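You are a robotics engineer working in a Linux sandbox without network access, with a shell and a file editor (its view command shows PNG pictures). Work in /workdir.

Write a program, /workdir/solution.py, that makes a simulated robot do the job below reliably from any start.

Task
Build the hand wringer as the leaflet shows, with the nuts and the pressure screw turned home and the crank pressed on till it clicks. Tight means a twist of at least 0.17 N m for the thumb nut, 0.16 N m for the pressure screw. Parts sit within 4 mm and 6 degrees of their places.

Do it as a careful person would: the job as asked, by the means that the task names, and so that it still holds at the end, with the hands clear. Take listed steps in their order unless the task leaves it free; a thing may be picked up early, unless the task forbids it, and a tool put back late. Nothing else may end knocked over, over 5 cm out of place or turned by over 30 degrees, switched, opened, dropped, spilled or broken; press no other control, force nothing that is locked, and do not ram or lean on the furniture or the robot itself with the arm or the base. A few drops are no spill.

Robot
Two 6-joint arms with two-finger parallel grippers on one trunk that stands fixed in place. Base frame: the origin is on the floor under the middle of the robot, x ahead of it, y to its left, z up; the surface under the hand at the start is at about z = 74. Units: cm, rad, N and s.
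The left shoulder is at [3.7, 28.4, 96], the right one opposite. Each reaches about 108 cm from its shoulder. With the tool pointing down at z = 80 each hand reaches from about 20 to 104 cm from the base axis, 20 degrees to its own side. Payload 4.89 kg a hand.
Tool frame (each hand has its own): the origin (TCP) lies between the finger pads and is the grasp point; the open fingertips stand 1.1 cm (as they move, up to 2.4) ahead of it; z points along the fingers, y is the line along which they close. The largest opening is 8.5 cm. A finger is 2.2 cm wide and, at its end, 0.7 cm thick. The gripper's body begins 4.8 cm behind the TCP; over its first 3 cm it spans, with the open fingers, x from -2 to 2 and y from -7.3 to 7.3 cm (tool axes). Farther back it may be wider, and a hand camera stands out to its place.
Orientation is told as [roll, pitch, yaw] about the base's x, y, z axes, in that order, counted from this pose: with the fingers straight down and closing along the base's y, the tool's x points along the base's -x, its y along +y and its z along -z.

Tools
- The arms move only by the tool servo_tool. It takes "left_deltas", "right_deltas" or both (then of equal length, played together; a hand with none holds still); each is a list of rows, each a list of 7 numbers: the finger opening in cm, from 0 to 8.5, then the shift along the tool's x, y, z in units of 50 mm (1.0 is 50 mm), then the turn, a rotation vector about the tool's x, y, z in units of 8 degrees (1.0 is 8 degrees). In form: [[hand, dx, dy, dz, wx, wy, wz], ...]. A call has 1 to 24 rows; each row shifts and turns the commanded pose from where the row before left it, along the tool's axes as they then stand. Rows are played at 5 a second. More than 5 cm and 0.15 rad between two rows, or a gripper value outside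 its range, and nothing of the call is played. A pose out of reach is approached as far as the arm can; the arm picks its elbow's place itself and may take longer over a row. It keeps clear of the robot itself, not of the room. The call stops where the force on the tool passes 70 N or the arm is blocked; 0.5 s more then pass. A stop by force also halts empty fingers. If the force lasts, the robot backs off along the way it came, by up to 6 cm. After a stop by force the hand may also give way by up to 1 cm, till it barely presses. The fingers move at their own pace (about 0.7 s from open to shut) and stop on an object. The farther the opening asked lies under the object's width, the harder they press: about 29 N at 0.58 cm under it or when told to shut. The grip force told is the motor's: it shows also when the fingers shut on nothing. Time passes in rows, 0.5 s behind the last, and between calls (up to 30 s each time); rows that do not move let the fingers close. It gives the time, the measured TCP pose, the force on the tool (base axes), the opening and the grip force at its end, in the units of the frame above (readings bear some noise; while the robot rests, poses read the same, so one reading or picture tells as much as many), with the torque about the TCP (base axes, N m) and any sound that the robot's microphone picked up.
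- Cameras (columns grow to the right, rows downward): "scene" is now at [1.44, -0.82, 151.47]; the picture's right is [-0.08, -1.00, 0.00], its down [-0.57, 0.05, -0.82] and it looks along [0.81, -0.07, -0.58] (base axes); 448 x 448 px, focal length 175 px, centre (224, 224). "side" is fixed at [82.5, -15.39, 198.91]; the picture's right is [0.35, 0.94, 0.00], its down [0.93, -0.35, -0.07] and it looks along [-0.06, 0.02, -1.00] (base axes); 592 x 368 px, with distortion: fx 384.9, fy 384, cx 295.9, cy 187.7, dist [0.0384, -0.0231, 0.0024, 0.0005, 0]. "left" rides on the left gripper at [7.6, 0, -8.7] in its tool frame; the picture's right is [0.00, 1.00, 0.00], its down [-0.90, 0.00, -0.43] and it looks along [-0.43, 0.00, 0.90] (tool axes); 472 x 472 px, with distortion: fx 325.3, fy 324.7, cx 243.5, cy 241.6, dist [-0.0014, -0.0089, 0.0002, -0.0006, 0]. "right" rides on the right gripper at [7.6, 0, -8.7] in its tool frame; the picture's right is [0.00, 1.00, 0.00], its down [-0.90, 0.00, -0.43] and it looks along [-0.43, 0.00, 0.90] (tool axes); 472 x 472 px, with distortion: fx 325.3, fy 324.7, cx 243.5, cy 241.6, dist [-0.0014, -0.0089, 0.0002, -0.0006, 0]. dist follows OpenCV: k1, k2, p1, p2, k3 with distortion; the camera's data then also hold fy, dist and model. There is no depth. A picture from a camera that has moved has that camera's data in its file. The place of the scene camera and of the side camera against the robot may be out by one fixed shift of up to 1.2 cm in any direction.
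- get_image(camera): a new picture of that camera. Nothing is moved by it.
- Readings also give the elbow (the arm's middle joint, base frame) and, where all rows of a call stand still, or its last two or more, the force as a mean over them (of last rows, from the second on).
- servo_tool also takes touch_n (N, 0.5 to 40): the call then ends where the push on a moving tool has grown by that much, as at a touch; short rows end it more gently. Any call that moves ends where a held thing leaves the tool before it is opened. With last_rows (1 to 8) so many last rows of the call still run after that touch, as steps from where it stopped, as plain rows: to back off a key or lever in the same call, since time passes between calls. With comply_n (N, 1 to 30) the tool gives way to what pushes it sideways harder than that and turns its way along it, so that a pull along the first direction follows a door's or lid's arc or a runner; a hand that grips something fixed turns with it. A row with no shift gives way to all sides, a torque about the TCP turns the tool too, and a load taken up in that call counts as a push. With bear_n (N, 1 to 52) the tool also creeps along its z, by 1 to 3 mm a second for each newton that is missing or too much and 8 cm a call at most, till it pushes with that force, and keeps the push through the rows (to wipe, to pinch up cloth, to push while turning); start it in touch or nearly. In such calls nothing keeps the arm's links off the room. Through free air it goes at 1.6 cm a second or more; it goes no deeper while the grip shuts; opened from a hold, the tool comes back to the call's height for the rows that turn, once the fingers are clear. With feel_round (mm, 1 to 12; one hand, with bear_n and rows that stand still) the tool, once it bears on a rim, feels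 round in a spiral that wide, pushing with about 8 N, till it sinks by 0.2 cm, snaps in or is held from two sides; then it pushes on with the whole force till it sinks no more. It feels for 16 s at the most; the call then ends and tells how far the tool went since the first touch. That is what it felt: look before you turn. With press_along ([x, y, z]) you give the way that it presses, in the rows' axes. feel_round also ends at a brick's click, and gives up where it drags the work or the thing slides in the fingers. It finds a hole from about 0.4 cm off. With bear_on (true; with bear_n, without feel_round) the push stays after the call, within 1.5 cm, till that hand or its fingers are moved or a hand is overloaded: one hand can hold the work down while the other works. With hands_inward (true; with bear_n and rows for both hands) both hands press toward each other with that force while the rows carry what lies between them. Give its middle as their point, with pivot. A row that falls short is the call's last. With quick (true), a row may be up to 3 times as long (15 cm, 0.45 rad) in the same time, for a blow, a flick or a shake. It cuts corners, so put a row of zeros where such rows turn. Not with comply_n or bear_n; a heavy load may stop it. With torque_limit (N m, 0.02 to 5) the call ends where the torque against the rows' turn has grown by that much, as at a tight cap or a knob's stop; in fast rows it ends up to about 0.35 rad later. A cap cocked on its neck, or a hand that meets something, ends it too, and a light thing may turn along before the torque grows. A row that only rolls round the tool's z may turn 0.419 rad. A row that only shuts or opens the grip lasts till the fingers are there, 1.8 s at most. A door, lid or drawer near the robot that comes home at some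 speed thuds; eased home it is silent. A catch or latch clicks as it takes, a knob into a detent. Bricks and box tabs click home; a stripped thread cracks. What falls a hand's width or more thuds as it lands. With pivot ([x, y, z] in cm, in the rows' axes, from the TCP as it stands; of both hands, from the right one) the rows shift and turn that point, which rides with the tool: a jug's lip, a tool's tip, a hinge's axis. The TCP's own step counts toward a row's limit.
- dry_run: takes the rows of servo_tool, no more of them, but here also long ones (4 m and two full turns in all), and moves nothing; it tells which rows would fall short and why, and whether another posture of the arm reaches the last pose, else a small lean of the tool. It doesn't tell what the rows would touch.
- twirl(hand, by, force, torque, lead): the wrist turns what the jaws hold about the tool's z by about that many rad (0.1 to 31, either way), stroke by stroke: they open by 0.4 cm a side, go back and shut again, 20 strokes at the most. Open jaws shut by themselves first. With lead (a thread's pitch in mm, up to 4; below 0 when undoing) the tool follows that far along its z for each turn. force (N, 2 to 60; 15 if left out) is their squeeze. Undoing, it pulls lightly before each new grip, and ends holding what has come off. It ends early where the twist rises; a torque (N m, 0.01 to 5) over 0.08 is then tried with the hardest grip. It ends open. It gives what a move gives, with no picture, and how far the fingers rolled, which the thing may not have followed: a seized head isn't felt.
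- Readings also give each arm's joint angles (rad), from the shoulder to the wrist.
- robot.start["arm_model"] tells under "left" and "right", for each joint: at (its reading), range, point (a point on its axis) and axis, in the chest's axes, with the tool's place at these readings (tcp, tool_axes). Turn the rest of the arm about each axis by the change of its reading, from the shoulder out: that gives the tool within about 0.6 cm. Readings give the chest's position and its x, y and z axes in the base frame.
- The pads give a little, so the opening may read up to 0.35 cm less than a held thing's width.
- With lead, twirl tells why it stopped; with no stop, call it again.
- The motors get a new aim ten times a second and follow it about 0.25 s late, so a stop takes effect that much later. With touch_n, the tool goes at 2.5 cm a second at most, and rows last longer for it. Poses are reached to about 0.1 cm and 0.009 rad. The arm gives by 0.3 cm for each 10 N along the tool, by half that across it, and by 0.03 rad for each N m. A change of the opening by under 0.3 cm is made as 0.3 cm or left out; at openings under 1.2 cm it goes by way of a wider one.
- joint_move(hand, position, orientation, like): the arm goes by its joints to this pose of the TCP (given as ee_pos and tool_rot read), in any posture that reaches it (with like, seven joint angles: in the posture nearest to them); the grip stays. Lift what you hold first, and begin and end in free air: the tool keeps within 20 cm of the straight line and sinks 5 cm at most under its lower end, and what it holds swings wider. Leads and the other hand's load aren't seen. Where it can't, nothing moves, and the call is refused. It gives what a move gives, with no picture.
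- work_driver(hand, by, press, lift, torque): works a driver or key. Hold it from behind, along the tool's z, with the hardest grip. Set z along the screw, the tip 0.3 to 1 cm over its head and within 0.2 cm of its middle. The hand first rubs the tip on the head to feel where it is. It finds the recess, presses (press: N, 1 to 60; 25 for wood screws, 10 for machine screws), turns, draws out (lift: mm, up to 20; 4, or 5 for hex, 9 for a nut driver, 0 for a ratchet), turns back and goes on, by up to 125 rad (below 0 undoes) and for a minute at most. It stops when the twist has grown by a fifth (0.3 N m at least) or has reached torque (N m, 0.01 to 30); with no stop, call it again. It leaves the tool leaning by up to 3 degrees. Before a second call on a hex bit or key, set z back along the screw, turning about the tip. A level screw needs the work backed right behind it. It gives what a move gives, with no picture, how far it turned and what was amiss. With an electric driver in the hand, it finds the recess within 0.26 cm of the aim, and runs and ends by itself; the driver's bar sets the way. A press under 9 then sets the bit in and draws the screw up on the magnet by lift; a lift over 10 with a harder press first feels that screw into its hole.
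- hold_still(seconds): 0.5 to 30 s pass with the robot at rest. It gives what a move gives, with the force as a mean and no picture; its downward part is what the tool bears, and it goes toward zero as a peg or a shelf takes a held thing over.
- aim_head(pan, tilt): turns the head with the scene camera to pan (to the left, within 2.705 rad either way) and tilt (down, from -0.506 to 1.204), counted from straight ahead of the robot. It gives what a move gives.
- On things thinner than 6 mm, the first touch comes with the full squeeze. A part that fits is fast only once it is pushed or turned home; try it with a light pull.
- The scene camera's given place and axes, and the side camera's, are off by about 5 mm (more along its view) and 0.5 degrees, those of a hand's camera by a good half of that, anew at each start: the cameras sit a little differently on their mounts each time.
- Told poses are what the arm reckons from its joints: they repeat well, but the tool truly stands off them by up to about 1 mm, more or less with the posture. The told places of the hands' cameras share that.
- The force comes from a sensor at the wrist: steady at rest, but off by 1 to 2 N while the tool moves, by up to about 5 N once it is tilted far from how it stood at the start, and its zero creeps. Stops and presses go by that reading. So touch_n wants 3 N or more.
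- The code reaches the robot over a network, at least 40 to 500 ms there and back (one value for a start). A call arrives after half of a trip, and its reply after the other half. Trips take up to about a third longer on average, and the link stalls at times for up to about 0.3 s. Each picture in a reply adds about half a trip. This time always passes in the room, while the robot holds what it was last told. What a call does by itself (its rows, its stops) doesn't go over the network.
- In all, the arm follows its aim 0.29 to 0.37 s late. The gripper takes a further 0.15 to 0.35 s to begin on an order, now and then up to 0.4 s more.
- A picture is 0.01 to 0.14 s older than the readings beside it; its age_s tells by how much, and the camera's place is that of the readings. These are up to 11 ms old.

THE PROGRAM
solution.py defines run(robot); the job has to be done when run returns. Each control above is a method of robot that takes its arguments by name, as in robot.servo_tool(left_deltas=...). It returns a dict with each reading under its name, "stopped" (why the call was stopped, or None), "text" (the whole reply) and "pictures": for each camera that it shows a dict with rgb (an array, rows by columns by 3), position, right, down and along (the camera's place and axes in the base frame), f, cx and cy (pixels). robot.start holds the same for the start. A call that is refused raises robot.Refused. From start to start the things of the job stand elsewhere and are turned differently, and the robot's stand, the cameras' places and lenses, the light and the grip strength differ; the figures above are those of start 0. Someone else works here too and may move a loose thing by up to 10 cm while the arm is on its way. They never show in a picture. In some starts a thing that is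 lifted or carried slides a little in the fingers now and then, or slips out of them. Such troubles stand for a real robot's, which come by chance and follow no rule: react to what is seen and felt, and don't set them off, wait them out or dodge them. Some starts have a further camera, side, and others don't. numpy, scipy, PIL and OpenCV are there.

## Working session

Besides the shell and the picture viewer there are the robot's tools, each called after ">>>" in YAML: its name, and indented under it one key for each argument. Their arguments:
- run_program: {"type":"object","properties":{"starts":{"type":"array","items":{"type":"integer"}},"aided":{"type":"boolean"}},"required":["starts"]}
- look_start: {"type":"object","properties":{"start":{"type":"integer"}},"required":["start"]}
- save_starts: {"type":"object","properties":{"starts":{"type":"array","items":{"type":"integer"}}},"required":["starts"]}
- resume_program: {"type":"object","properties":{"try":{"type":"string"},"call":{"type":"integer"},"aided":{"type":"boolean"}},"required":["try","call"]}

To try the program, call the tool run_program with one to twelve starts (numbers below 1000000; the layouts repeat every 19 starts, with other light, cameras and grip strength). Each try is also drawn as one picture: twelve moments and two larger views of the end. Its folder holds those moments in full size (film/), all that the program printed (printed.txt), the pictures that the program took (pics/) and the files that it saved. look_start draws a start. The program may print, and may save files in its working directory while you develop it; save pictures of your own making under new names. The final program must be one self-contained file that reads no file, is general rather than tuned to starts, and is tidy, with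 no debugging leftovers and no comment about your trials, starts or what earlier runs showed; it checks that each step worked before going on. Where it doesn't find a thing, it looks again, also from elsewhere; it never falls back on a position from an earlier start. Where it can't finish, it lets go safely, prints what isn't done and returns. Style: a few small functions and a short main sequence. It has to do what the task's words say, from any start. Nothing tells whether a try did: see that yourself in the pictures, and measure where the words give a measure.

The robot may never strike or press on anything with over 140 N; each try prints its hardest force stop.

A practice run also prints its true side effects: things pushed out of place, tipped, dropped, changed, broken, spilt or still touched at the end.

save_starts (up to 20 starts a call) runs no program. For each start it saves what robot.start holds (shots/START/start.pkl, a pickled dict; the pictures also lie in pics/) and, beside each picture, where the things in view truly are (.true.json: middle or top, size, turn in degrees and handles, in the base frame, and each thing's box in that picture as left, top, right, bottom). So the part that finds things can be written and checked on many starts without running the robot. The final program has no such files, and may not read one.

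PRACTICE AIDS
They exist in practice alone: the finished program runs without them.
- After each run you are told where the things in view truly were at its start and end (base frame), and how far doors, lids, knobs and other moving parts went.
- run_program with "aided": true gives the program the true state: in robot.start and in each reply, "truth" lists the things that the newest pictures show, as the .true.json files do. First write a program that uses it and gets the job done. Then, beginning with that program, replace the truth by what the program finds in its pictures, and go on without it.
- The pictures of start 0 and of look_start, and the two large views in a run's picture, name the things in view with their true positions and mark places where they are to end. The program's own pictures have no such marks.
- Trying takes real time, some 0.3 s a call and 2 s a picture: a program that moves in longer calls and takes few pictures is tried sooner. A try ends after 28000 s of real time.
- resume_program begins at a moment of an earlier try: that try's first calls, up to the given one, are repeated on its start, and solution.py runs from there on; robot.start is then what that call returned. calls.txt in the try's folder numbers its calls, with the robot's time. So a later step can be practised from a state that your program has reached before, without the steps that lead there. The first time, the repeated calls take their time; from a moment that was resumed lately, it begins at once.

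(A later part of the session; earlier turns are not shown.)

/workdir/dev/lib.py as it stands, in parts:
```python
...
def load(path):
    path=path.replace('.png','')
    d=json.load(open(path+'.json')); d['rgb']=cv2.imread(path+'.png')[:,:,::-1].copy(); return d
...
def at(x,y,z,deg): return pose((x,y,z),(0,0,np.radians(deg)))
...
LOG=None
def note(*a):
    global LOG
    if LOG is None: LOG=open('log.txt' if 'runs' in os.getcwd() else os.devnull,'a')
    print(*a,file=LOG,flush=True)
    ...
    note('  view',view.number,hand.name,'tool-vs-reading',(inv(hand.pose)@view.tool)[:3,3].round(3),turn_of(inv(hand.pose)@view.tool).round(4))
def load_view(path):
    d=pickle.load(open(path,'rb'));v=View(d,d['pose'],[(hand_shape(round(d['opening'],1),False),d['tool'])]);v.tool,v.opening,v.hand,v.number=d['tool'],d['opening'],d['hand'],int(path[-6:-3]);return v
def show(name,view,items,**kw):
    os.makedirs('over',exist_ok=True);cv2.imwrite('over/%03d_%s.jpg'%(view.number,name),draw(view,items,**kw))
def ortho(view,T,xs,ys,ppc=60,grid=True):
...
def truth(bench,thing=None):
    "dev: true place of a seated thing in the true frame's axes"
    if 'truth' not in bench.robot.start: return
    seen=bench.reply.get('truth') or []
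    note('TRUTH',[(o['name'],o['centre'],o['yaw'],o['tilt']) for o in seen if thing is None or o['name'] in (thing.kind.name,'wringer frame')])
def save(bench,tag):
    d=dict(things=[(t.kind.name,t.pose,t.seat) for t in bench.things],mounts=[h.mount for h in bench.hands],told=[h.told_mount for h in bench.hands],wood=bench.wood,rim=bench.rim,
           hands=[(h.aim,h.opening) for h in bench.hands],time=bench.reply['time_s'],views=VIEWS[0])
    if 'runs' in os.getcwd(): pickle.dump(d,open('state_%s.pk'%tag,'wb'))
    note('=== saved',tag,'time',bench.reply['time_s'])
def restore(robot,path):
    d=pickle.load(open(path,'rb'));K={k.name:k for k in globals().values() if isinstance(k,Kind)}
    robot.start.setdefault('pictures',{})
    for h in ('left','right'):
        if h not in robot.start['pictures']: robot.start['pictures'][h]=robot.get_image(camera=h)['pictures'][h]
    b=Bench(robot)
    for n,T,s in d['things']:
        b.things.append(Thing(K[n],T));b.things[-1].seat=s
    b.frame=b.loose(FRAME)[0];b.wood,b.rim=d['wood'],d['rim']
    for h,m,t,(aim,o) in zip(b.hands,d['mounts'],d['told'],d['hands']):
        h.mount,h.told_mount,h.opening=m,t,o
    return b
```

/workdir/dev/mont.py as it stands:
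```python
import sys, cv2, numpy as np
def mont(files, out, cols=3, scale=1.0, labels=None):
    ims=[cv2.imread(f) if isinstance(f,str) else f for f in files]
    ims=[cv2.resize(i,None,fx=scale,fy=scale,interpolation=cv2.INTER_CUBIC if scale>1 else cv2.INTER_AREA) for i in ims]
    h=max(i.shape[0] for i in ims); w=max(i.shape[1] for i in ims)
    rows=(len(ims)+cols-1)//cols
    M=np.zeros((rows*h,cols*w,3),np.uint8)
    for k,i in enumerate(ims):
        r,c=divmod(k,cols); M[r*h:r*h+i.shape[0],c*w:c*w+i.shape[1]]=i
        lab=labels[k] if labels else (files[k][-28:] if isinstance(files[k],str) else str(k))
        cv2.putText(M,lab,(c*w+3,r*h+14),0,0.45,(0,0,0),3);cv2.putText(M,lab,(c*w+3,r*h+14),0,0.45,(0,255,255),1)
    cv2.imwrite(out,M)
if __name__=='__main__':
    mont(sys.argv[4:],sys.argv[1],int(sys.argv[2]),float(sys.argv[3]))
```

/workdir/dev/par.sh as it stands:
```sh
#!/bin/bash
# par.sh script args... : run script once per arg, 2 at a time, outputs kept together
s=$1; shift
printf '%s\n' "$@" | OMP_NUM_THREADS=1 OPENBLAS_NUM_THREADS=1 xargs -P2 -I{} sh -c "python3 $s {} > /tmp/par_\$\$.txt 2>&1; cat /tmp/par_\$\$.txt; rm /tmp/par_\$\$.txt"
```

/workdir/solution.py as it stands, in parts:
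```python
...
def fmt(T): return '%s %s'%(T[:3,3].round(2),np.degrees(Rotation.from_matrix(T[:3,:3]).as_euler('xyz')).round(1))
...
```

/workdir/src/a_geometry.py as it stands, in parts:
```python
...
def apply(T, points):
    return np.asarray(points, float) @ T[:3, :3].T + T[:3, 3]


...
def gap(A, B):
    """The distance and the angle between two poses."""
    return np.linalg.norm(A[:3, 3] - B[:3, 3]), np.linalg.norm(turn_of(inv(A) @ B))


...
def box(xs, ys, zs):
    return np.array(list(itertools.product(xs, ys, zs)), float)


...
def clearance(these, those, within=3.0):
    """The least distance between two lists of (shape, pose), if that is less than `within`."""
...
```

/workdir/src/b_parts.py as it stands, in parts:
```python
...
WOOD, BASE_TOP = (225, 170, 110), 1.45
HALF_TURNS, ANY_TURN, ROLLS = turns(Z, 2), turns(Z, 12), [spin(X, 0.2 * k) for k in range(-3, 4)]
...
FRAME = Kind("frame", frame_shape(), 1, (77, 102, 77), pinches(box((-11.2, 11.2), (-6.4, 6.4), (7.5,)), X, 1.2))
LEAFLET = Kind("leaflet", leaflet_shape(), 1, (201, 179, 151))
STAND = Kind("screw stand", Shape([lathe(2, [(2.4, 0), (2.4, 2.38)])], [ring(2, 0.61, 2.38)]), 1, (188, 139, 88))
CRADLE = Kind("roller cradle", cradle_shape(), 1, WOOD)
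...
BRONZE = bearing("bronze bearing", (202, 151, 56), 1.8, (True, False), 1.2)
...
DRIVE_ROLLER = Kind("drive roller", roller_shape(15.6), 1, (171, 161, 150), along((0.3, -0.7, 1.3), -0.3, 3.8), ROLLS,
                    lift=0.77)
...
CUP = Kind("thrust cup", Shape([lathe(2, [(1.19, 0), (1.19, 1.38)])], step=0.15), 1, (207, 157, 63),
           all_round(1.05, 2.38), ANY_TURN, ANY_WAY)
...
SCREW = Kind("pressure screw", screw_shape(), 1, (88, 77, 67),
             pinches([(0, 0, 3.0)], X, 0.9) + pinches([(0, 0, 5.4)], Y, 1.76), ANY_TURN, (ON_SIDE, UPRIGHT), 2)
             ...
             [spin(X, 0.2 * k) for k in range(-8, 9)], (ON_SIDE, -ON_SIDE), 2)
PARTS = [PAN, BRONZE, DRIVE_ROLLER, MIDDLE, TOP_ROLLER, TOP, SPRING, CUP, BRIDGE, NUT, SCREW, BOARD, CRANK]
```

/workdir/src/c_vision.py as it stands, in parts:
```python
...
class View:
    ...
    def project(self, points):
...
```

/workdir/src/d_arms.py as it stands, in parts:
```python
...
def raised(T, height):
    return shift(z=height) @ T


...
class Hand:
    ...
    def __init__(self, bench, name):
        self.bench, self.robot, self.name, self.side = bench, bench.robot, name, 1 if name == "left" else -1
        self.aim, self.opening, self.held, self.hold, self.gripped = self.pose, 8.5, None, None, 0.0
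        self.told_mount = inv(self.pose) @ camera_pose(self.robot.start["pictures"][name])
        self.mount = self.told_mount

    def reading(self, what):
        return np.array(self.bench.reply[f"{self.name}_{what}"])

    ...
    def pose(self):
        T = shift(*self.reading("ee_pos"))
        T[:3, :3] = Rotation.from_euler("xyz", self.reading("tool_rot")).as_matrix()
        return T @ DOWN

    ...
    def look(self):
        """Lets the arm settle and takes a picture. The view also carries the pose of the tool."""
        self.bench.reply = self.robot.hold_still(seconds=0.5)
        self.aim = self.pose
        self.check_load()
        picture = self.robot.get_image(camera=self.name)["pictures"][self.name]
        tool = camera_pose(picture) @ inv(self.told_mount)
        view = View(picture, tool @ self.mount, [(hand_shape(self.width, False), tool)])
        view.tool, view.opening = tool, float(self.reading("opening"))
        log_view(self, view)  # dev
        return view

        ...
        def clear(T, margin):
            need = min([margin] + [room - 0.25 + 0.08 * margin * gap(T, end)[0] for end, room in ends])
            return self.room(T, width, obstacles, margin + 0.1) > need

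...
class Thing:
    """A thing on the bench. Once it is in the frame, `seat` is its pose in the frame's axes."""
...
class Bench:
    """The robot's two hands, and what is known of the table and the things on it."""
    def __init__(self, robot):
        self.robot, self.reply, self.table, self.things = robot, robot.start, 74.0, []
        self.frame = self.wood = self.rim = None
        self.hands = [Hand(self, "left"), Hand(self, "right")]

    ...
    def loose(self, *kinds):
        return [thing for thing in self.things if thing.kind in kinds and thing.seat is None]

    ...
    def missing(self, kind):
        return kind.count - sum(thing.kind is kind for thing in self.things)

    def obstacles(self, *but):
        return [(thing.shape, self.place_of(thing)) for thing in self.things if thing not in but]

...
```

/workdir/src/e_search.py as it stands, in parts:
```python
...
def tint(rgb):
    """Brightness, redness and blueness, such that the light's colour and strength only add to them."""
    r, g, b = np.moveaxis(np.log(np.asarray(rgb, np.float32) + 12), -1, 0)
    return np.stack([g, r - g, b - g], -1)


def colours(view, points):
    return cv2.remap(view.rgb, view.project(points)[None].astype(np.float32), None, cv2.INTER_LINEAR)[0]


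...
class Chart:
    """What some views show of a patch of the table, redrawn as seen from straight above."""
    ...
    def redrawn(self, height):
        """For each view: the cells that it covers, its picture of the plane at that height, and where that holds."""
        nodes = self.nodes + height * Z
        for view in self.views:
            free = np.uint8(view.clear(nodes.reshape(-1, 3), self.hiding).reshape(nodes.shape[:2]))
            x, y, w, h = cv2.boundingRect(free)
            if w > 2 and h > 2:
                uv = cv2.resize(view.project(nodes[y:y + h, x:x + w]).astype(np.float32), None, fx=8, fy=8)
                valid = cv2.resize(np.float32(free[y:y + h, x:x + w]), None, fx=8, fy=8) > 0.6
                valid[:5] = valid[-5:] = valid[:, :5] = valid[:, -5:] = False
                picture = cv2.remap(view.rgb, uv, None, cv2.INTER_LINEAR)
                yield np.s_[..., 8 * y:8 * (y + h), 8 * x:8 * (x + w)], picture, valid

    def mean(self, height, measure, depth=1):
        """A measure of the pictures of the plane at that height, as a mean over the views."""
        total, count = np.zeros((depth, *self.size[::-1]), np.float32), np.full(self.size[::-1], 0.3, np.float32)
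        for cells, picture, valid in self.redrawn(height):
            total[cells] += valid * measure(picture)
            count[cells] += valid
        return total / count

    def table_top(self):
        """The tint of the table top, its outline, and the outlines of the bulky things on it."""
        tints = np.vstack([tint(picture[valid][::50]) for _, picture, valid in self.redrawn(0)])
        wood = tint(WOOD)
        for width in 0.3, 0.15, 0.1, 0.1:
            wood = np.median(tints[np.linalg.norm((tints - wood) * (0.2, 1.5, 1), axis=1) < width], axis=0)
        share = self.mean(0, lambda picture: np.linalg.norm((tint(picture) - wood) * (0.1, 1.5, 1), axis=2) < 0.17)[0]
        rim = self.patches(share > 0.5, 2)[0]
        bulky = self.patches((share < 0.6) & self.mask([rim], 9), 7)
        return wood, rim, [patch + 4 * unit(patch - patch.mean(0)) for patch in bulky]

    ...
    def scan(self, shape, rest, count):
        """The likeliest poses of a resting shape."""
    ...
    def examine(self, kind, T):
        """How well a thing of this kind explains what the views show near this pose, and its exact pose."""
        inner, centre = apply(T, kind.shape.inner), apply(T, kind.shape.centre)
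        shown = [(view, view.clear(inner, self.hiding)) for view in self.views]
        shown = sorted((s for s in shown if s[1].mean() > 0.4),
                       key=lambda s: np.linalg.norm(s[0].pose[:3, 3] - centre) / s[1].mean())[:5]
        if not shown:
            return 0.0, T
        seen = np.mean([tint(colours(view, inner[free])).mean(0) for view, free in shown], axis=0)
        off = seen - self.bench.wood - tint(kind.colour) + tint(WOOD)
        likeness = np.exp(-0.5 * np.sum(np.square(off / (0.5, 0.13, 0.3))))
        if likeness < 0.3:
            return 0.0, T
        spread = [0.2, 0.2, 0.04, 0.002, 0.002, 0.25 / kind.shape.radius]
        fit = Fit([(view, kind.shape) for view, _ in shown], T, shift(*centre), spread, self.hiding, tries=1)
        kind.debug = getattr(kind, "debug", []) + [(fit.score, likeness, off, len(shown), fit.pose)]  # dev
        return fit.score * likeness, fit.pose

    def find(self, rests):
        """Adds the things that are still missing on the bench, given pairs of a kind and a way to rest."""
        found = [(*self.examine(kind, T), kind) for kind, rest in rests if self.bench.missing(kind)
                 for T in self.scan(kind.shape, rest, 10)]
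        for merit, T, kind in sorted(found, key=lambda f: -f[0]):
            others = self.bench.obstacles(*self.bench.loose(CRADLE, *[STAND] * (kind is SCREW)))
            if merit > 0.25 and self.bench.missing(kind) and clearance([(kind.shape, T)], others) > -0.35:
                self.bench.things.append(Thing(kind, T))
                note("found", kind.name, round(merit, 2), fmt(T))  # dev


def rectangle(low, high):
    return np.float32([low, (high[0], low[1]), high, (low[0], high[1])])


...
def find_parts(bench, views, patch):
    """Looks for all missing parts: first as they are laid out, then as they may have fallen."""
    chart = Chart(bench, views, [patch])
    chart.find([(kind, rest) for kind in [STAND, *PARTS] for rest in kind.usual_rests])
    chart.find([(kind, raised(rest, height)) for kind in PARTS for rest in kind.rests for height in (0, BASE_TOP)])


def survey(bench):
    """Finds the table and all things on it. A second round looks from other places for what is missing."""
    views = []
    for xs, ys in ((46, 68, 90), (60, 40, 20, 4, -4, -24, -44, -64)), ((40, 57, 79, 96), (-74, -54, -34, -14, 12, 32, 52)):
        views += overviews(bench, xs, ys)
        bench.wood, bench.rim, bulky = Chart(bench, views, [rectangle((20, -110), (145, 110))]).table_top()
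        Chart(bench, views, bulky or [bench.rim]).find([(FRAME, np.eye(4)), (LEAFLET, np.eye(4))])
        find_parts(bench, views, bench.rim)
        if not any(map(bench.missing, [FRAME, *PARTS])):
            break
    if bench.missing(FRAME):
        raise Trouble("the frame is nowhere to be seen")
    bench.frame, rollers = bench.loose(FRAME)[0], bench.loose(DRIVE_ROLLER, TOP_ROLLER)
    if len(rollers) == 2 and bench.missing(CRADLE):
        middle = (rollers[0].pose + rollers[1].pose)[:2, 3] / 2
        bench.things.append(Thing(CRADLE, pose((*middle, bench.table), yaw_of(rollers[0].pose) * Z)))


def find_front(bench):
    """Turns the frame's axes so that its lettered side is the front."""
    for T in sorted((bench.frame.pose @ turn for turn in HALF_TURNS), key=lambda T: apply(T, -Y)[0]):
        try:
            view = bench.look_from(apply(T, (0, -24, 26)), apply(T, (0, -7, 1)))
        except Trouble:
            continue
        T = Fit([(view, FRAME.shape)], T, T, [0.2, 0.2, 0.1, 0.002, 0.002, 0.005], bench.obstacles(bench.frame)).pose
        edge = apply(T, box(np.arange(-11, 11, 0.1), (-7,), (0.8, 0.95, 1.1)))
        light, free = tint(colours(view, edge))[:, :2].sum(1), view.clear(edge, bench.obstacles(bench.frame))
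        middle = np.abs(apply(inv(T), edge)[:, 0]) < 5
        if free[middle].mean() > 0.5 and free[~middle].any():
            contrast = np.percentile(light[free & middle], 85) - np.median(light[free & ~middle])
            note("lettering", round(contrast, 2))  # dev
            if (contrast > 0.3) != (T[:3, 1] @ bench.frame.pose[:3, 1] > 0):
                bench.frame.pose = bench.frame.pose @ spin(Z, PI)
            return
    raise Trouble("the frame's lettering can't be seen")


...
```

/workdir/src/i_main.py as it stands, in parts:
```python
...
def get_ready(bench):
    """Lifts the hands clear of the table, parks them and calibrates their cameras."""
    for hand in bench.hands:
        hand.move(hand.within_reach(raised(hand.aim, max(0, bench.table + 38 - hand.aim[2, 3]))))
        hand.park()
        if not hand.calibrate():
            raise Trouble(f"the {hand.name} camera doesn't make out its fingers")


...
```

```bash
cd /workdir
python3 dev/chk.py runs/025_start*; python3 - <<'E'
import pickle,glob,numpy as np
for r in sorted(glob.glob('runs/02[45]_*')):
    d=pickle.load(open(r+'/state_3.pk','rb'));print(r[9:],d['rim'].round().astype(int).tolist(),np.round(d['wood'],2))
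E
```

```text
11 ['frame yaw err -0.4'] MISSING [] ['lettering 0.54'] min merit [(0.36, 'screw'), (0.41, 'bearing')]
12 ['frame yaw err 0.2'] MISSING [] ['lettering 0.55'] min merit [(0.38, 'screw'), (0.39, 'roller')]
13 ['frame yaw err 0.2', 'drive roller 2.3'] MISSING [] ['lettering 0.52'] min merit [(0.29, 'roller'), (0.41, 'nut')]
14 ['frame yaw err -0.4', 'drive roller 2.3'] MISSING [] ['lettering 0.56'] min merit [(0.37, 'screw'), (0.39, 'roller')]
15 ['frame yaw err 0.1'] MISSING [] ['lettering 0.54'] min merit [(0.37, 'screw'), (0.42, 'bearing')]
16 ['frame yaw err 0.4'] MISSING [] ['lettering 0.58'] min merit [(0.4, 'bearing'), (0.42, 'bearing')]
17 ['frame yaw err -0.0'] MISSING [] ['lettering 0.54'] min merit [(0.4, 'roller'), (0.41, 'screw')]
18 ['frame yaw err 0.4'] MISSING [] ['lettering 0.48'] min merit [(0.4, 'screw'), (0.47, '0.47')]
2 ['frame yaw err -0.4'] MISSING [] ['lettering 0.56'] min merit [(0.37, 'screw'), (0.46, 'bearing')]
start0 [[58, 55], [58, -80], [130, -80], [130, 55]] [ 5.17  0.21 -0.34]
start1 [[38, -65], [110, -65], [110, 67], [38, 67]] [ 5.17  0.21 -0.32]
start10 [[58, 58], [58, -75], [130, -75], [130, 58]] [ 5.15  0.23 -0.36]
start3 [[53, -85], [125, -85], [125, 48], [53, 48]] [ 5.08  0.25 -0.38]
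start4 [[53, -85], [125, -85], [125, 2], [53, 2]] [ 5.14  0.19 -0.37]
start5 [[38, 58], [38, -75], [110, -75], [110, 58]] [ 5.11  0.25 -0.41]
start6 [[38, 47], [38, -85], [110, -85], [110, 47]] [ 5.15  0.23 -0.4 ]
start7 [[43, -65], [115, -65], [115, 67], [43, 67]] [ 5.12  0.23 -0.39]
start8 [[38, 47], [38, -85], [110, -85], [110, 47]] [ 5.19  0.25 -0.42]
start9 [[43, -65], [115, -65], [115, 67], [43, 67]] [ 5.07  0.23 -0.38]
start11 [[43, -80], [115, -80], [115, 53], [43, 53]] [ 5.07  0.27 -0.41]
start12 [[53, -85], [125, -85], [125, 48], [53, 48]] [ 5.11  0.24 -0.36]
start13 [[48, -85], [120, -85], [120, 48], [48, 48]] [ 5.18  0.24 -0.39]
start14 [[58, -75], [130, -75], [130, 58], [58, 58]] [ 5.2   0.24 -0.39]
start15 [[53, 53], [53, -80], [125, -80], [125, 53]] [ 5.05  0.22 -0.37]
start16 [[48, 53], [48, -80], [120, -80], [120, 53]] [ 5.18  0.24 -0.41]
start17 [[53, -70], [125, -70], [125, 62], [53, 62]] [ 5.11  0.19 -0.36]
start18 [[38, -65], [110, -65], [110, 67], [38, 67]] [ 5.01  0.27 -0.42]
start2 [[43, -85], [115, -85], [115, 48], [43, 48]] [ 5.19  0.26 -0.35]
```

```bash
cd /workdir; cat > dev/tmp/d1.py <<'E'
exec(open('/workdir/dev/lib.py').read())
class R: start=pickle.load(open('shots/0/start.pkl','rb'))
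ims=[]
for run in sys.argv[1:]:
    V=[load_view(p) for p in sorted(glob.glob('runs/%s/views/*.pk'%run))[6:30]]
    b=Bench(R);C=Chart(b,V,[rectangle((20, -110), (145, 110))])
    wood,rim,bulky=C.table_top()
    rgb=np.moveaxis(C.mean(0,lambda p:np.moveaxis(p,2,0),3),0,2)
    share = C.mean(0, lambda picture: np.linalg.norm((tint(picture) - wood) * (0.1, 1.5, 1), axis=2) < 0.17)[0]
    im=np.hstack([rgb[:,:,::-1],np.dstack([share*255]*3)]).clip(0,255).astype(np.uint8)
    ims.append(cv2.resize(im,None,fx=.6,fy=.6))
cv2.imwrite('dev/tmp/a.jpg',np.hstack(ims))
E
python3 dev/tmp/d1.py 024_start4 024_start3
```

```text
(no output)
```

View /workdir/dev/tmp/a.jpg

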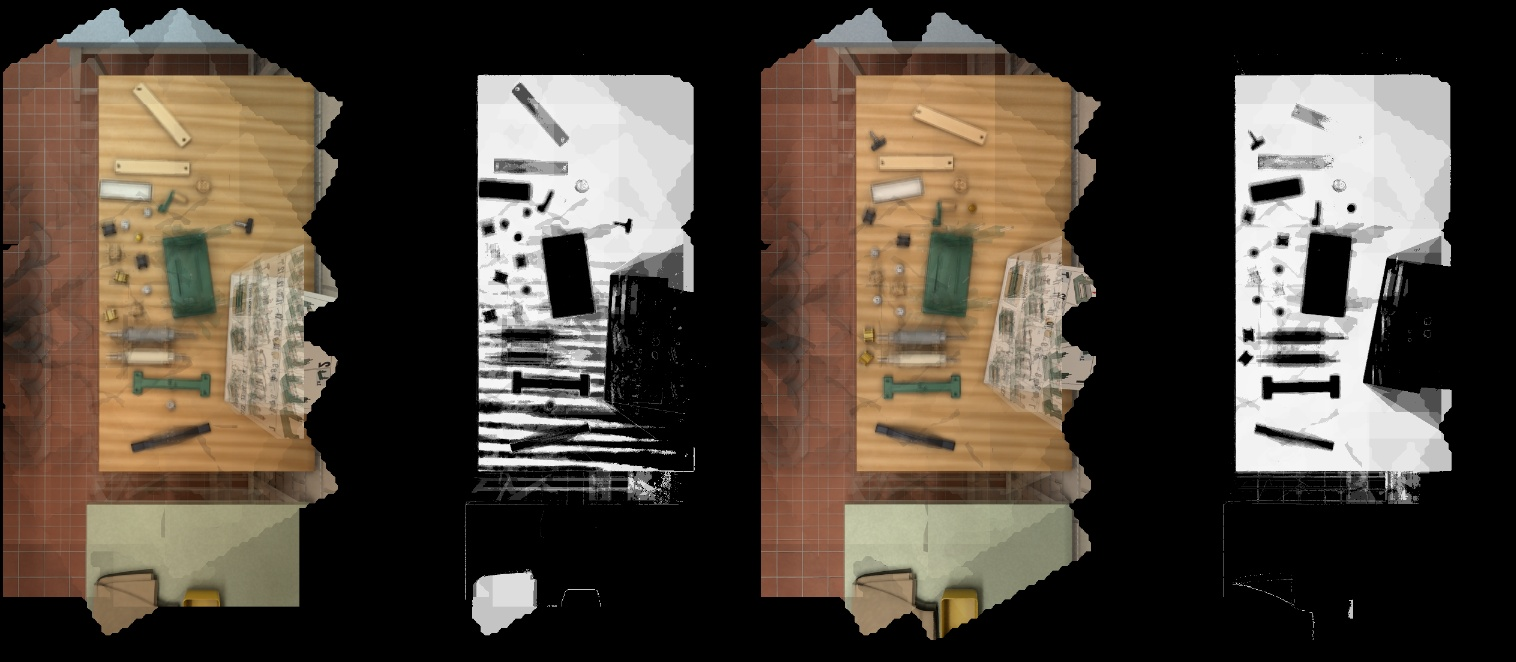

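```bash
cd /workdir; python3 - <<'E'
p='src/e_search.py';s=open(p).read()
s=s.replace('''def colours(view, points):
    return cv2.remap(view.rgb, view.project(points)[None].astype(np.float32), None, cv2.INTER_LINEAR)[0]
''','''def colours(view, uv):
    """The colours at these pixels, without the camera's colour cast."""
    return (cv2.remap(view.rgb, uv.astype(np.float32), None, cv2.INTER_LINEAR) + 12) * view.hand.gain - 12


def tints(view, points):
    return tint(colours(view, view.project(points)[None])[0])
''')
s=s.replace('''                picture = cv2.remap(view.rgb, uv, None, cv2.INTER_LINEAR)
                yield np.s_[..., 8 * y:8 * (y + h), 8 * x:8 * (x + w)], picture, valid
''','''                yield np.s_[..., 8 * y:8 * (y + h), 8 * x:8 * (x + w)], colours(view, uv), valid
''')
a=s.index('    def table_top(self):');b=s.index('        rim = self.patches')
s=s[:a]+'''    def table_top(self):
        """The outline of the table top, and the outlines of the bulky things on it."""
        share = self.mean(0, lambda picture: np.linalg.norm((tint(picture) - tint(WOOD)) * (0.1, 1.5, 1), axis=2) < 0.17)[0]
'''+s[b:]
s=s.replace("return wood, rim, [patch","return rim, [patch")
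s=s.replace('''        seen = np.mean([tint(colours(view, inner[free])).mean(0) for view, free in shown], axis=0)
        off = seen - self.bench.wood - tint(kind.colour) + tint(WOOD)
''','''        off = np.mean([tints(view, inner[free]).mean(0) for view, free in shown], axis=0) - tint(kind.colour)
''')
s=s.replace('''def rectangle(low, high):''','''def balance(hand, views):
    """Sets the gains of a hand's camera so that the table top has the colour WOOD in its views."""
    seen = np.vstack([view.rgb[:300:6, ::6].reshape(-1, 3) for view in views if view.hand is hand] + [WOOD])
    wood = np.array(WOOD)
    for width in 0.3, 0.15, 0.1, 0.1:
        wood = np.median(seen[np.linalg.norm((tint(seen) - tint(wood)) * (0.2, 1.5, 1), axis=1) < width], axis=0)
    hand.gain = np.float32((np.array(WOOD) + 12) / (wood + 12))


def rectangle(low, high):''')
s=s.replace('''        bench.wood, bench.rim, bulky = Chart''','''        for hand in bench.hands:
            balance(hand, views)
        bench.rim, bulky = Chart''')
s=s.replace("light, free = tint(colours(view, edge))[:, :2].sum(1)","light, free = tints(view, edge)[:, :2].sum(1)")
open(p,'w').write(s)
p='src/d_arms.py';s=open(p).read()
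s=s.replace("        self.mount = self.told_mount\n","        self.mount, self.gain = self.told_mount, 1.0\n")
s=s.replace('''view.tool, view.opening = tool, float(self.reading("opening"))''','''view.hand, view.tool, view.opening = self, tool, float(self.reading("opening"))''')
s=s.replace("self.frame = self.wood = self.rim = None","self.frame = self.rim = None")
s=s.replace("The view also carries the pose of the tool.","The view also carries the hand and its pose.")
open(p,'w').write(s)
p='dev/lib.py';s=open(p).read()
s=s.replace("wood=bench.wood,","gains=[h.gain for h in bench.hands],").replace("b.wood,b.rim=d['wood'],d['rim']","b.rim=d['rim']\n    for h,g in zip(b.hands,d.get('gains',(1,1))): h.gain=g")
s=s.replace("def load_view(path):","def load_view(path,bench=None):").replace("int(path[-6:-3]);return v","int(path[-6:-3])\n    if bench: v.hand=bench.hands[d['hand']=='right']\n    return v")
open(p,'w').write(s)
E
cat > dev/tmp/d2.py <<'E'
exec(open('/workdir/dev/lib.py').read())
class R: start=pickle.load(open('shots/0/start.pkl','rb'))
N={'wringer frame':'frame','top bridge':'bridge'}
for run in sys.argv[1:]:
    s=int(run.split('start')[1])%19;tr={}
    for f in glob.glob('shots/%d/pics/*.true.json'%s):
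        for o in json.load(open(f))['things']: tr[(o['name'],*o['centre'])]=o
    b=Bench(R);V=[load_view(p,b) for p in sorted(glob.glob(run+'/views/*.pk'))[6:30]]
    for k in PARTS+[FRAME,LEAFLET,STAND]: k.debug=[]
    calls=[]
    def overviews(bench,xs,ys):
        calls.append(1);return V if len(calls)==1 else []
    t0=time.time();survey(b)
    out=[];K={k.name:k for k in globals().values() if isinstance(k,Kind)}
    for o in tr.values():
        n=N.get(o['name'],o['name'])
        if n not in K: continue
        e=min([np.linalg.norm(apply(t.pose,t.shape.centre)[:2]-o['centre'][:2]) for t in b.loose(K[n])],default=99)
        if e>.45: out.append('%s %.1f'%(n,e))
    print(s,'gains',[h.gain.round(2) for h in b.hands],np.ptp(b.rim,axis=0).round(),'rounds',len(calls),'WRONG',out,round(time.time()-t0))
    for k in [FRAME,LEAFLET,STAND]+PARTS:
        got=[t.pose for t in b.things if t.kind is k]
        good=[d for d in k.debug if any(d[4] is T for T in got)]
        bad=max([d for d in k.debug if all(np.linalg.norm(d[4][:2,3]-T[:2,3])>2.5+.5*k.shape.radius for T in got)],key=lambda d:d[0]*d[1],default=None)
        if b.missing(k) or (good and (min(d[0]*d[1] for d in good)<.36 or (bad and bad[0]*bad[1]>.65*min(d[0]*d[1] for d in good)))): print('  %-15s'%k.name,'MISSING'*b.missing(k),' '.join('%.2f*%.2f %s n%d (%.0f,%.0f)'%(d[0],d[1],d[2].round(2),d[3],*d[4][:2,3]) for d in sorted(good,key=lambda d:d[0]*d[1])[:1]),'| next %.2f*%.2f %s (%.0f,%.0f)'%(bad[0],bad[1],bad[2].round(2),*bad[4][:2,3]) if bad else '')
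    pickle.dump(([(t.kind.name,t.pose) for t in b.things],b.rim,[(k.name,d[0],d[2]+tint(k.colour)) for k in [FRAME,LEAFLET,STAND]+PARTS for d in k.debug if any(d[4] is t.pose for t in b.things)],[h.gain for h in b.hands]),open('dev/tmp/lay_%d.pk'%s,'wb'))
E
python3 - <<'E'
import pickle,cv2,numpy as np
d=pickle.load(open('/workdir/runs/024_start4/views/012.pk','rb'));cv2.imwrite('/workdir/dev/tmp/a.jpg',d['rgb'][:,:,::-1])
E
dev/par.sh dev/tmp/d2.py runs/02[45]_start*
```

```text
0 gains [array([1.04, 1.01, 0.96], dtype=float32), array([1.12, 1.06, 1.02], dtype=float32)] [ 72. 133.] rounds 1 WRONG [] 26
1 gains [array([1.09, 1.03, 0.97], dtype=float32), array([1.08, 1.04, 0.98], dtype=float32)] [ 72. 132.] rounds 1 WRONG [] 29
10 gains [array([1.08, 1.04, 1.  ], dtype=float32), array([1.11, 1.08, 1.07], dtype=float32)] [ 72. 133.] rounds 1 WRONG ['drive roller 2.3'] 27
3 gains [array([1.19, 1.17, 1.17], dtype=float32), array([1.11, 1.1 , 1.09], dtype=float32)] [ 72. 133.] rounds 1 WRONG ['thrust cup 54.9'] 29
  bronze bearing   0.51*0.69 [-0.2   0.07 -0.15] n5 (56,9) 
  thrust cup       0.31*0.95 [-0.1  -0.01  0.07] n5 (57,3) | next 0.30*0.92 [-0.18  0.02  0.03] (57,8)
4 gains [array([1.17, 1.2 , 1.26], dtype=float32), array([1.14, 1.06, 1.04], dtype=float32)] [ 72. 132.] rounds 1 WRONG [] 26
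5 gains [array([1.21, 1.17, 1.2 ], dtype=float32), array([1.03, 1.02, 1.04], dtype=float32)] [ 72. 133.] rounds 1 WRONG ['thrust cup 18.3'] 29
  thrust cup       0.29*0.94 [ 0.06 -0.04  0.01] n5 (53,-13) | next 0.42*0.94 [-0.09  0.03  0.07] (47,4)
6 gains [array([1.1 , 1.07, 1.09], dtype=float32), array([1.08, 1.05, 1.06], dtype=float32)] [ 72. 132.] rounds 1 WRONG [] 31
  bronze bearing   0.53*0.56 [ 0.22 -0.09  0.22] n4 (42,3) 
7 gains [array([1.19, 1.1 , 1.06], dtype=float32), array([1.09, 1.08, 1.09], dtype=float32)] [ 72. 133.] rounds 1 WRONG ['bronze bearing 12.1'] 33
  bronze bearing   0.33*0.81 [-0.   -0.03  0.18] n5 (61,-7) | next 0.42*0.57 [ 0.12 -0.06  0.27] (55,-18)
  leaf spring      0.36*1.00 [ 0.03 -0.01  0.  ] n5 (67,53) 
8 gains [array([1.1 , 1.1 , 1.12], dtype=float32), array([0.94, 0.94, 0.97], dtype=float32)] [ 72. 132.] rounds 1 WRONG [] 27
9 gains [array([1.16, 1.13, 1.11], dtype=float32), array([1.17, 1.14, 1.16], dtype=float32)] [ 72. 132.] rounds 1 WRONG [] 29
  frame            0.35*0.98 [-0.08 -0.01  0.04] n5 (69,2) 
11 gains [array([1.12, 1.12, 1.15], dtype=float32), array([1.14, 1.16, 1.2 ], dtype=float32)] [ 72. 133.] rounds 1 WRONG [] 30
12 gains [array([1.19, 1.13, 1.09], dtype=float32), array([1.1 , 1.1 , 1.09], dtype=float32)] [ 72. 133.] rounds 1 WRONG [] 28
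13 gains [array([1.14, 1.12, 1.11], dtype=float32), array([0.98, 0.96, 0.98], dtype=float32)] [ 72. 133.] rounds 1 WRONG ['drive roller 2.3'] 29
  drive roller     0.29*0.99 [-0.05 -0.01  0.01] n5 (71,3) 
14 gains [array([0.99, 0.97, 0.98], dtype=float32), array([1.06, 1.03, 1.04], dtype=float32)] [ 72. 133.] rounds 1 WRONG ['drive roller 2.4'] 31
15 gains [array([1.03, 1.03, 1.04], dtype=float32), array([1.3 , 1.22, 1.18], dtype=float32)] [ 72. 132.] rounds 1 WRONG [] 30
16 gains [array([1.09, 1.06, 1.08], dtype=float32), array([1.01, 1.  , 1.03], dtype=float32)] [ 72. 133.] rounds 1 WRONG [] 30
17 gains [array([1.  , 0.99, 1.  ], dtype=float32), array([1.23, 1.13, 1.1 ], dtype=float32)] [ 72. 132.] rounds 1 WRONG [] 31
18 gains [array([1.2 , 1.21, 1.23], dtype=float32), array([1.21, 1.23, 1.28], dtype=float32)] [ 72. 132.] rounds 1 WRONG [] 31
2 gains [array([0.94, 0.98, 0.98], dtype=float32), array([1.03, 1.02, 0.97], dtype=float32)] [ 72. 133.] rounds 1 WRONG [] 34
```

View /workdir/dev/tmp/a.jpg

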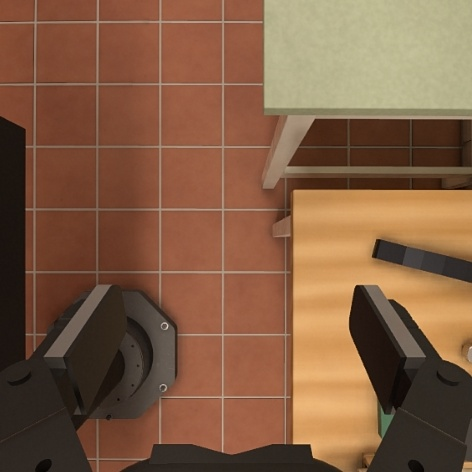

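```bash
cd /workdir; cat > dev/tmp/d3.py <<'E'
exec(open('/workdir/dev/lib.py').read())
class R: start=pickle.load(open('shots/0/start.pkl','rb'))
rows=[]
for run,kind,xy,yaw in (('024_start3',CUP,(91.3,-40.4),0),('024_start5',CUP,(39.4,-25.8),0),('024_start7',BRONZE,(54.9,-18.3),138),('024_start7',BRONZE,(60.3,-7.5),-86),('024_start6',BRONZE,(41.6,3.1),-172)):
    s=int(run.split('start')[1])
    b=Bench(R);V=[load_view(p,b) for p in sorted(glob.glob('runs/'+run+'/views/*.pk'))[6:30]]
    th,b.rim,_,g=pickle.load(open('dev/tmp/lay_%d.pk'%s,'rb'))
    for h,x in zip(b.hands,g): h.gain=x
    b.things=[Thing(k,T) for n,T in th for k in (FRAME,LEAFLET) if k.name==n]
    C=Chart(b,V,[b.rim]);T=at(*xy,74,yaw);kind.debug=[]
    m,P=C.examine(kind,T);print(run,kind.name,round(m,2),[(round(d[0],2),round(d[1],2),d[2].round(2),d[3]) for d in kind.debug],'rank',[k for k,Q in enumerate(C.scan(kind.shape,kind.rests[0],40)) if gap(Q,T)[0]<1])
    inner=apply(T,kind.shape.inner)
    sh=sorted([v for v in V if v.clear(inner,C.hiding).mean()>.4],key=lambda v:np.linalg.norm(v.pose[:3,3]-T[:3,3]))[:6]
    ims=[]
    for v in sh:
        u=v.project(apply(T,kind.shape.centre)).round().astype(int);im=np.pad(v.rgb,((30,30),(30,30),(0,0)))[u[1]:u[1]+60,u[0]:u[0]+60,::-1].astype(np.uint8)
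        ims.append(cv2.resize(im,(150,150),interpolation=cv2.INTER_CUBIC))
    rows.append(np.hstack(ims+[np.zeros((150,150,3),np.uint8)]*(6-len(ims))))
cv2.imwrite('dev/tmp/a.jpg',np.vstack(rows))
E
python3 dev/tmp/d3.py; python3 - <<'E'
exec(open('/workdir/dev/lib.py').read())
import collections
c=collections.defaultdict(list)
for s in range(19):
    for n,sc,t in pickle.load(open('dev/tmp/lay_%d.pk'%s,'rb'))[2]: c[n].append([sc,*t])
K={k.name:k for k in globals().values() if isinstance(k,Kind)}
for n,v in c.items():
    v=np.array(v);m=np.median(v[:,1:],0);print('%-15s score min %.2f med %.2f'%(n,v[:,0].min(),np.median(v[:,0])),'colour',(np.exp(m@[[1,1,1],[1,0,0],[0,0,1]])-12).round(),K[n].colour,'sd',v[:,1:].std(0).round(2))
E
```

```text
024_start3 thrust cup 0.25 [(np.float64(0.64), np.float64(0.4), array([-0.42,  0.12, -0.18], dtype=float32), 5)] rank [4]
024_start5 thrust cup 0.22 [(np.float64(0.55), np.float64(0.41), array([-0.04, -0.13,  0.26], dtype=float32), 4)] rank [7]
024_start7 bronze bearing 0.23 [(np.float64(0.43), np.float64(0.54), array([ 0.12, -0.07,  0.29], dtype=float32), 5)] rank [1]
024_start7 bronze bearing 0.4 [(np.float64(0.47), np.float64(0.83), array([ 0.  , -0.04,  0.16], dtype=float32), 5)] rank [0]
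024_start6 bronze bearing 0.24 [(np.float64(0.56), np.float64(0.42), array([ 0.26, -0.11,  0.26], dtype=float32), 4)] rank [0]
frame           score min 0.35 med 0.45 colour [74. 97. 75.] (77, 102, 77) sd [0.03 0.01 0.01]
leaflet         score min 0.42 med 0.63 colour [196. 177. 151.] (201, 179, 151) sd [0.04 0.01 0.01]
screw stand     score min 0.50 med 0.63 colour [193. 142.  91.] (188, 139, 88) sd [0.04 0.01 0.01]
drip pan        score min 0.54 med 0.71 colour [233. 216. 196.] (231, 214, 191) sd [0.04 0.01 0.01]
bronze bearing  score min 0.33 med 0.54 colour [192. 145.  57.] (202, 151, 56) sd [0.08 0.03 0.11]
drive roller    score min 0.29 med 0.45 colour [170. 161. 153.] (171, 161, 150) sd [0.03 0.   0.01]
middle bearing  score min 0.38 med 0.49 colour [217. 171. 119.] (219, 173, 118) sd [0.04 0.01 0.01]
top roller      score min 0.43 med 0.57 colour [245. 224. 190.] (251, 229, 192) sd [0.03 0.02 0.01]
top bearing     score min 0.38 med 0.54 colour [88. 78. 72.] (90, 80, 72) sd [0.06 0.01 0.01]
leaf spring     score min 0.36 med 0.60 colour [76. 71. 71.] (74, 68, 67) sd [0.04 0.01 0.01]
thrust cup      score min 0.29 med 0.57 colour [217. 171.  75.] (207, 157, 63) sd [0.11 0.03 0.09]
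bridge          score min 0.50 med 0.61 colour [ 99. 128. 102.] (102, 130, 102) sd [0.03 0.01 0.01]
thumb nut       score min 0.41 med 0.57 colour [204. 189. 177.] (209, 191, 175) sd [0.09 0.02 0.02]
pressure screw  score min 0.37 med 0.41 colour [82. 72. 64.] (88, 77, 67) sd [0.07 0.01 0.01]
feed board      score min 0.57 med 0.66 colour [252. 210. 155.] (254, 217, 159) sd [0.04 0.03 0.02]
crank           score min 0.45 med 0.50 colour [164. 146. 100.] (172, 153, 104) sd [0.03 0.01 0.01]
```

View /workdir/dev/tmp/a.jpg

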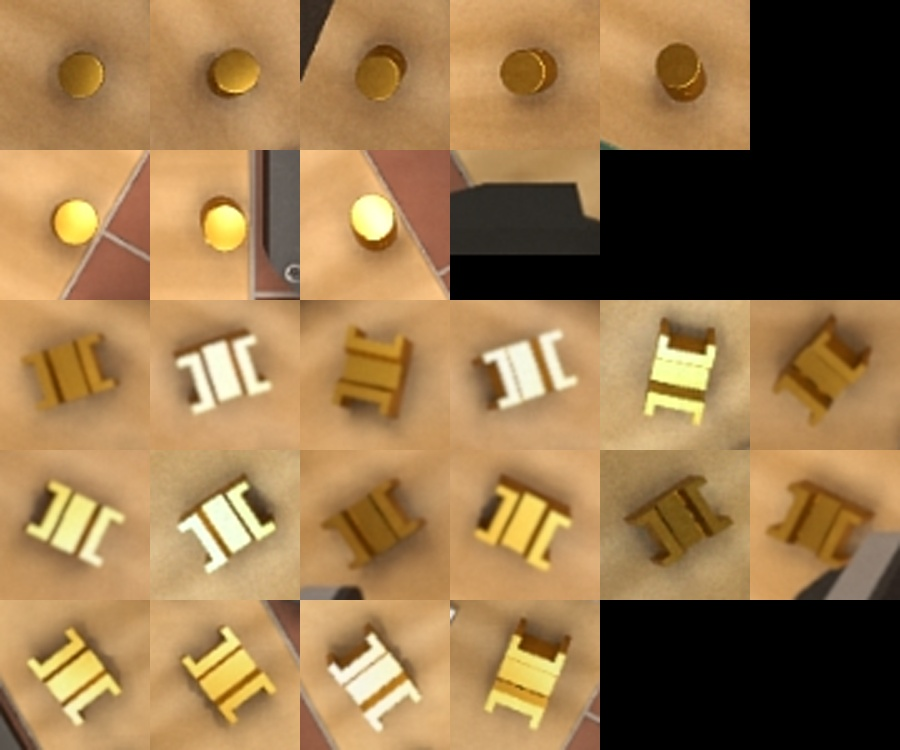

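```bash
cd /workdir; python3 - <<'E'
p='src/e_search.py';s=open(p).read()
s=s.replace('''        off = np.mean([tints(view, inner[free]).mean(0) for view, free in shown], axis=0) - tint(kind.colour)
        likeness = np.exp(-0.5 * np.sum(np.square(off / (0.5, 0.13, 0.3))))
''','''        off = np.median([tints(view, inner[free]).mean(0) for view, free in shown], axis=0) - tint(kind.colour)
        likeness = np.exp(-0.5 * np.sum(np.square(off / ((1.0, 0.25, 0.55) if kind in BRASS else (0.5, 0.13, 0.3)))))
''')
a=s.index('    def find(self, rests):');b=s.index('def balance')
s=s[:a]+'''    def long_end(self, T):
        """The drive roller's pose, turned so that its long shaft is at the end where the views show more steel."""
        def steel(P):
            tip = apply(P, box(np.linspace(13.7, 15.2, 8), (-0.15, 0.15), (0,)))
            seen = [tints(view, tip[view.clear(tip, self.hiding)]) for view in self.views if view.clear(tip, self.hiding).any()]
            return np.median(np.vstack(seen) @ (0, -1, 1)) if seen else -1
        note("steel", [round(float(steel(T @ turn)), 2) for turn in HALF_TURNS])  # dev
        return max((T @ turn for turn in HALF_TURNS), key=steel)

    def find(self, rests, least=0.25):
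        """Adds the things that are still missing on the bench, given pairs of a kind and a way to rest."""
        found = [(*self.examine(kind, T), kind) for kind, rest in rests if self.bench.missing(kind)
                 for T in self.scan(kind.shape, rest, 14)]
        for merit, T, kind in sorted(found, key=lambda f: -f[0]):
            others = self.bench.obstacles(*self.bench.loose(CRADLE, *[STAND] * (kind is SCREW)))
            if merit > least and self.bench.missing(kind) and clearance([(kind.shape, T)], others) > -0.35:
                self.bench.things.append(Thing(kind, self.long_end(T) if kind is DRIVE_ROLLER else T))
                note("found", kind.name, round(merit, 2), fmt(T))  # dev


'''+s[b:]
s=s.replace('''    chart.find([(kind, raised(rest, height)) for kind in PARTS for rest in kind.rests for height in (0, BASE_TOP)])
''','''    chart.find([(kind, rest) for kind in PARTS for rest in kind.rests], 0.3)
    for frame in bench.loose(FRAME):
        base = np.float32(apply(frame.pose, np.c_[rectangle((-13.5, -7), (13.5, 7)), np.zeros(4)])[:, :2])
        Chart(bench, views, [base]).find([(kind, raised(rest, BASE_TOP)) for kind in PARTS for rest in kind.rests], 0.33)
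''')
open(p,'w').write(s)
p='src/b_parts.py';s=open(p).read()
s=s.replace("PARTS = [","BRASS = BRONZE, CUP\nPARTS = [")
s=s.replace("(77, 102, 77)","(74, 97, 75)").replace("(201, 179, 151)","(196, 177, 151)").replace("(188, 139, 88)","(193, 142, 91)").replace("(202, 151, 56)","(192, 143, 52)").replace("(251, 229, 192)","(245, 224, 190)").replace("(88, 77, 67)","(82, 72, 64)").replace("(172, 153, 104)","(164, 146, 100)").replace("(254, 217, 159)","(252, 212, 156)").replace("(207, 157, 63)","(207, 160, 66)")
open(p,'w').write(s)
p='dev/tmp/d2.py';s=open(p).read()
s=s.replace("for run in sys.argv[1:]:","def note(*a):\n    if a[0]=='steel': global ST;ST=a[1]\nfor run in sys.argv[1:]:").replace("'gains',[h.gain.round(2) for h in b.hands],","ST,")
open(p,'w').write(s)
E
dev/par.sh dev/tmp/d2.py runs/02[45]_start*
```

```text
0 [-0.27, -0.61] [ 72. 133.] rounds 1 WRONG [] 33
1 [-0.26, -0.63] [ 72. 132.] rounds 1 WRONG [] 37
10 [-0.62, -0.26] [ 72. 133.] rounds 1 WRONG [] 33
3 [-0.25, -0.64] [ 72. 133.] rounds 1 WRONG [] 33
4 [-0.24, -0.66] [ 72. 132.] rounds 1 WRONG [] 31
5 [-0.25, -0.65] [ 72. 133.] rounds 1 WRONG [] 32
6 [-0.26, -0.61] [ 72. 132.] rounds 1 WRONG [] 32
7 [-0.26, -0.64] [ 72. 133.] rounds 1 WRONG [] 33
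  bronze bearing   0.42*0.69 [ 0.38 -0.13  0.32] n5 (55,-18) | next 0.26*0.60 [ 0.16 -0.04  0.54] (49,9)
  leaf spring      0.36*0.99 [ 0.02 -0.01  0.  ] n5 (67,53) 
8 [-0.26, -0.64] [ 72. 132.] rounds 1 WRONG [] 32
9 [-0.25, -0.6] [ 72. 132.] rounds 1 WRONG [] 32
  frame            0.35*0.99 [-0.05 -0.02  0.01] n5 (69,2) 
11 [-0.26, -0.65] [ 72. 133.] rounds 1 WRONG [] 35
  bronze bearing   0.53*0.60 [ 0.34 -0.14  0.42] n5 (56,-17) | next 0.22*0.65 [-0.28  0.    0.49] (52,-15)
12 [-0.25, -0.6] [ 72. 133.] rounds 1 WRONG [] 32
13 [-0.62, -0.27] [ 72. 133.] rounds 1 WRONG [] 33
14 [-0.59, -0.28] [ 72. 133.] rounds 1 WRONG [] 33
16 [-0.25, -0.63] [ 72. 133.] rounds 1 WRONG [] 29
15 [-0.24, -0.61] [ 72. 132.] rounds 1 WRONG [] 31
17 [-0.25, -0.61] [ 72. 132.] rounds 1 WRONG [] 30
18 [-0.25, -0.63] [ 72. 132.] rounds 1 WRONG [] 31
2 [-0.26, -0.61] [ 72. 133.] rounds 1 WRONG [] 32
```

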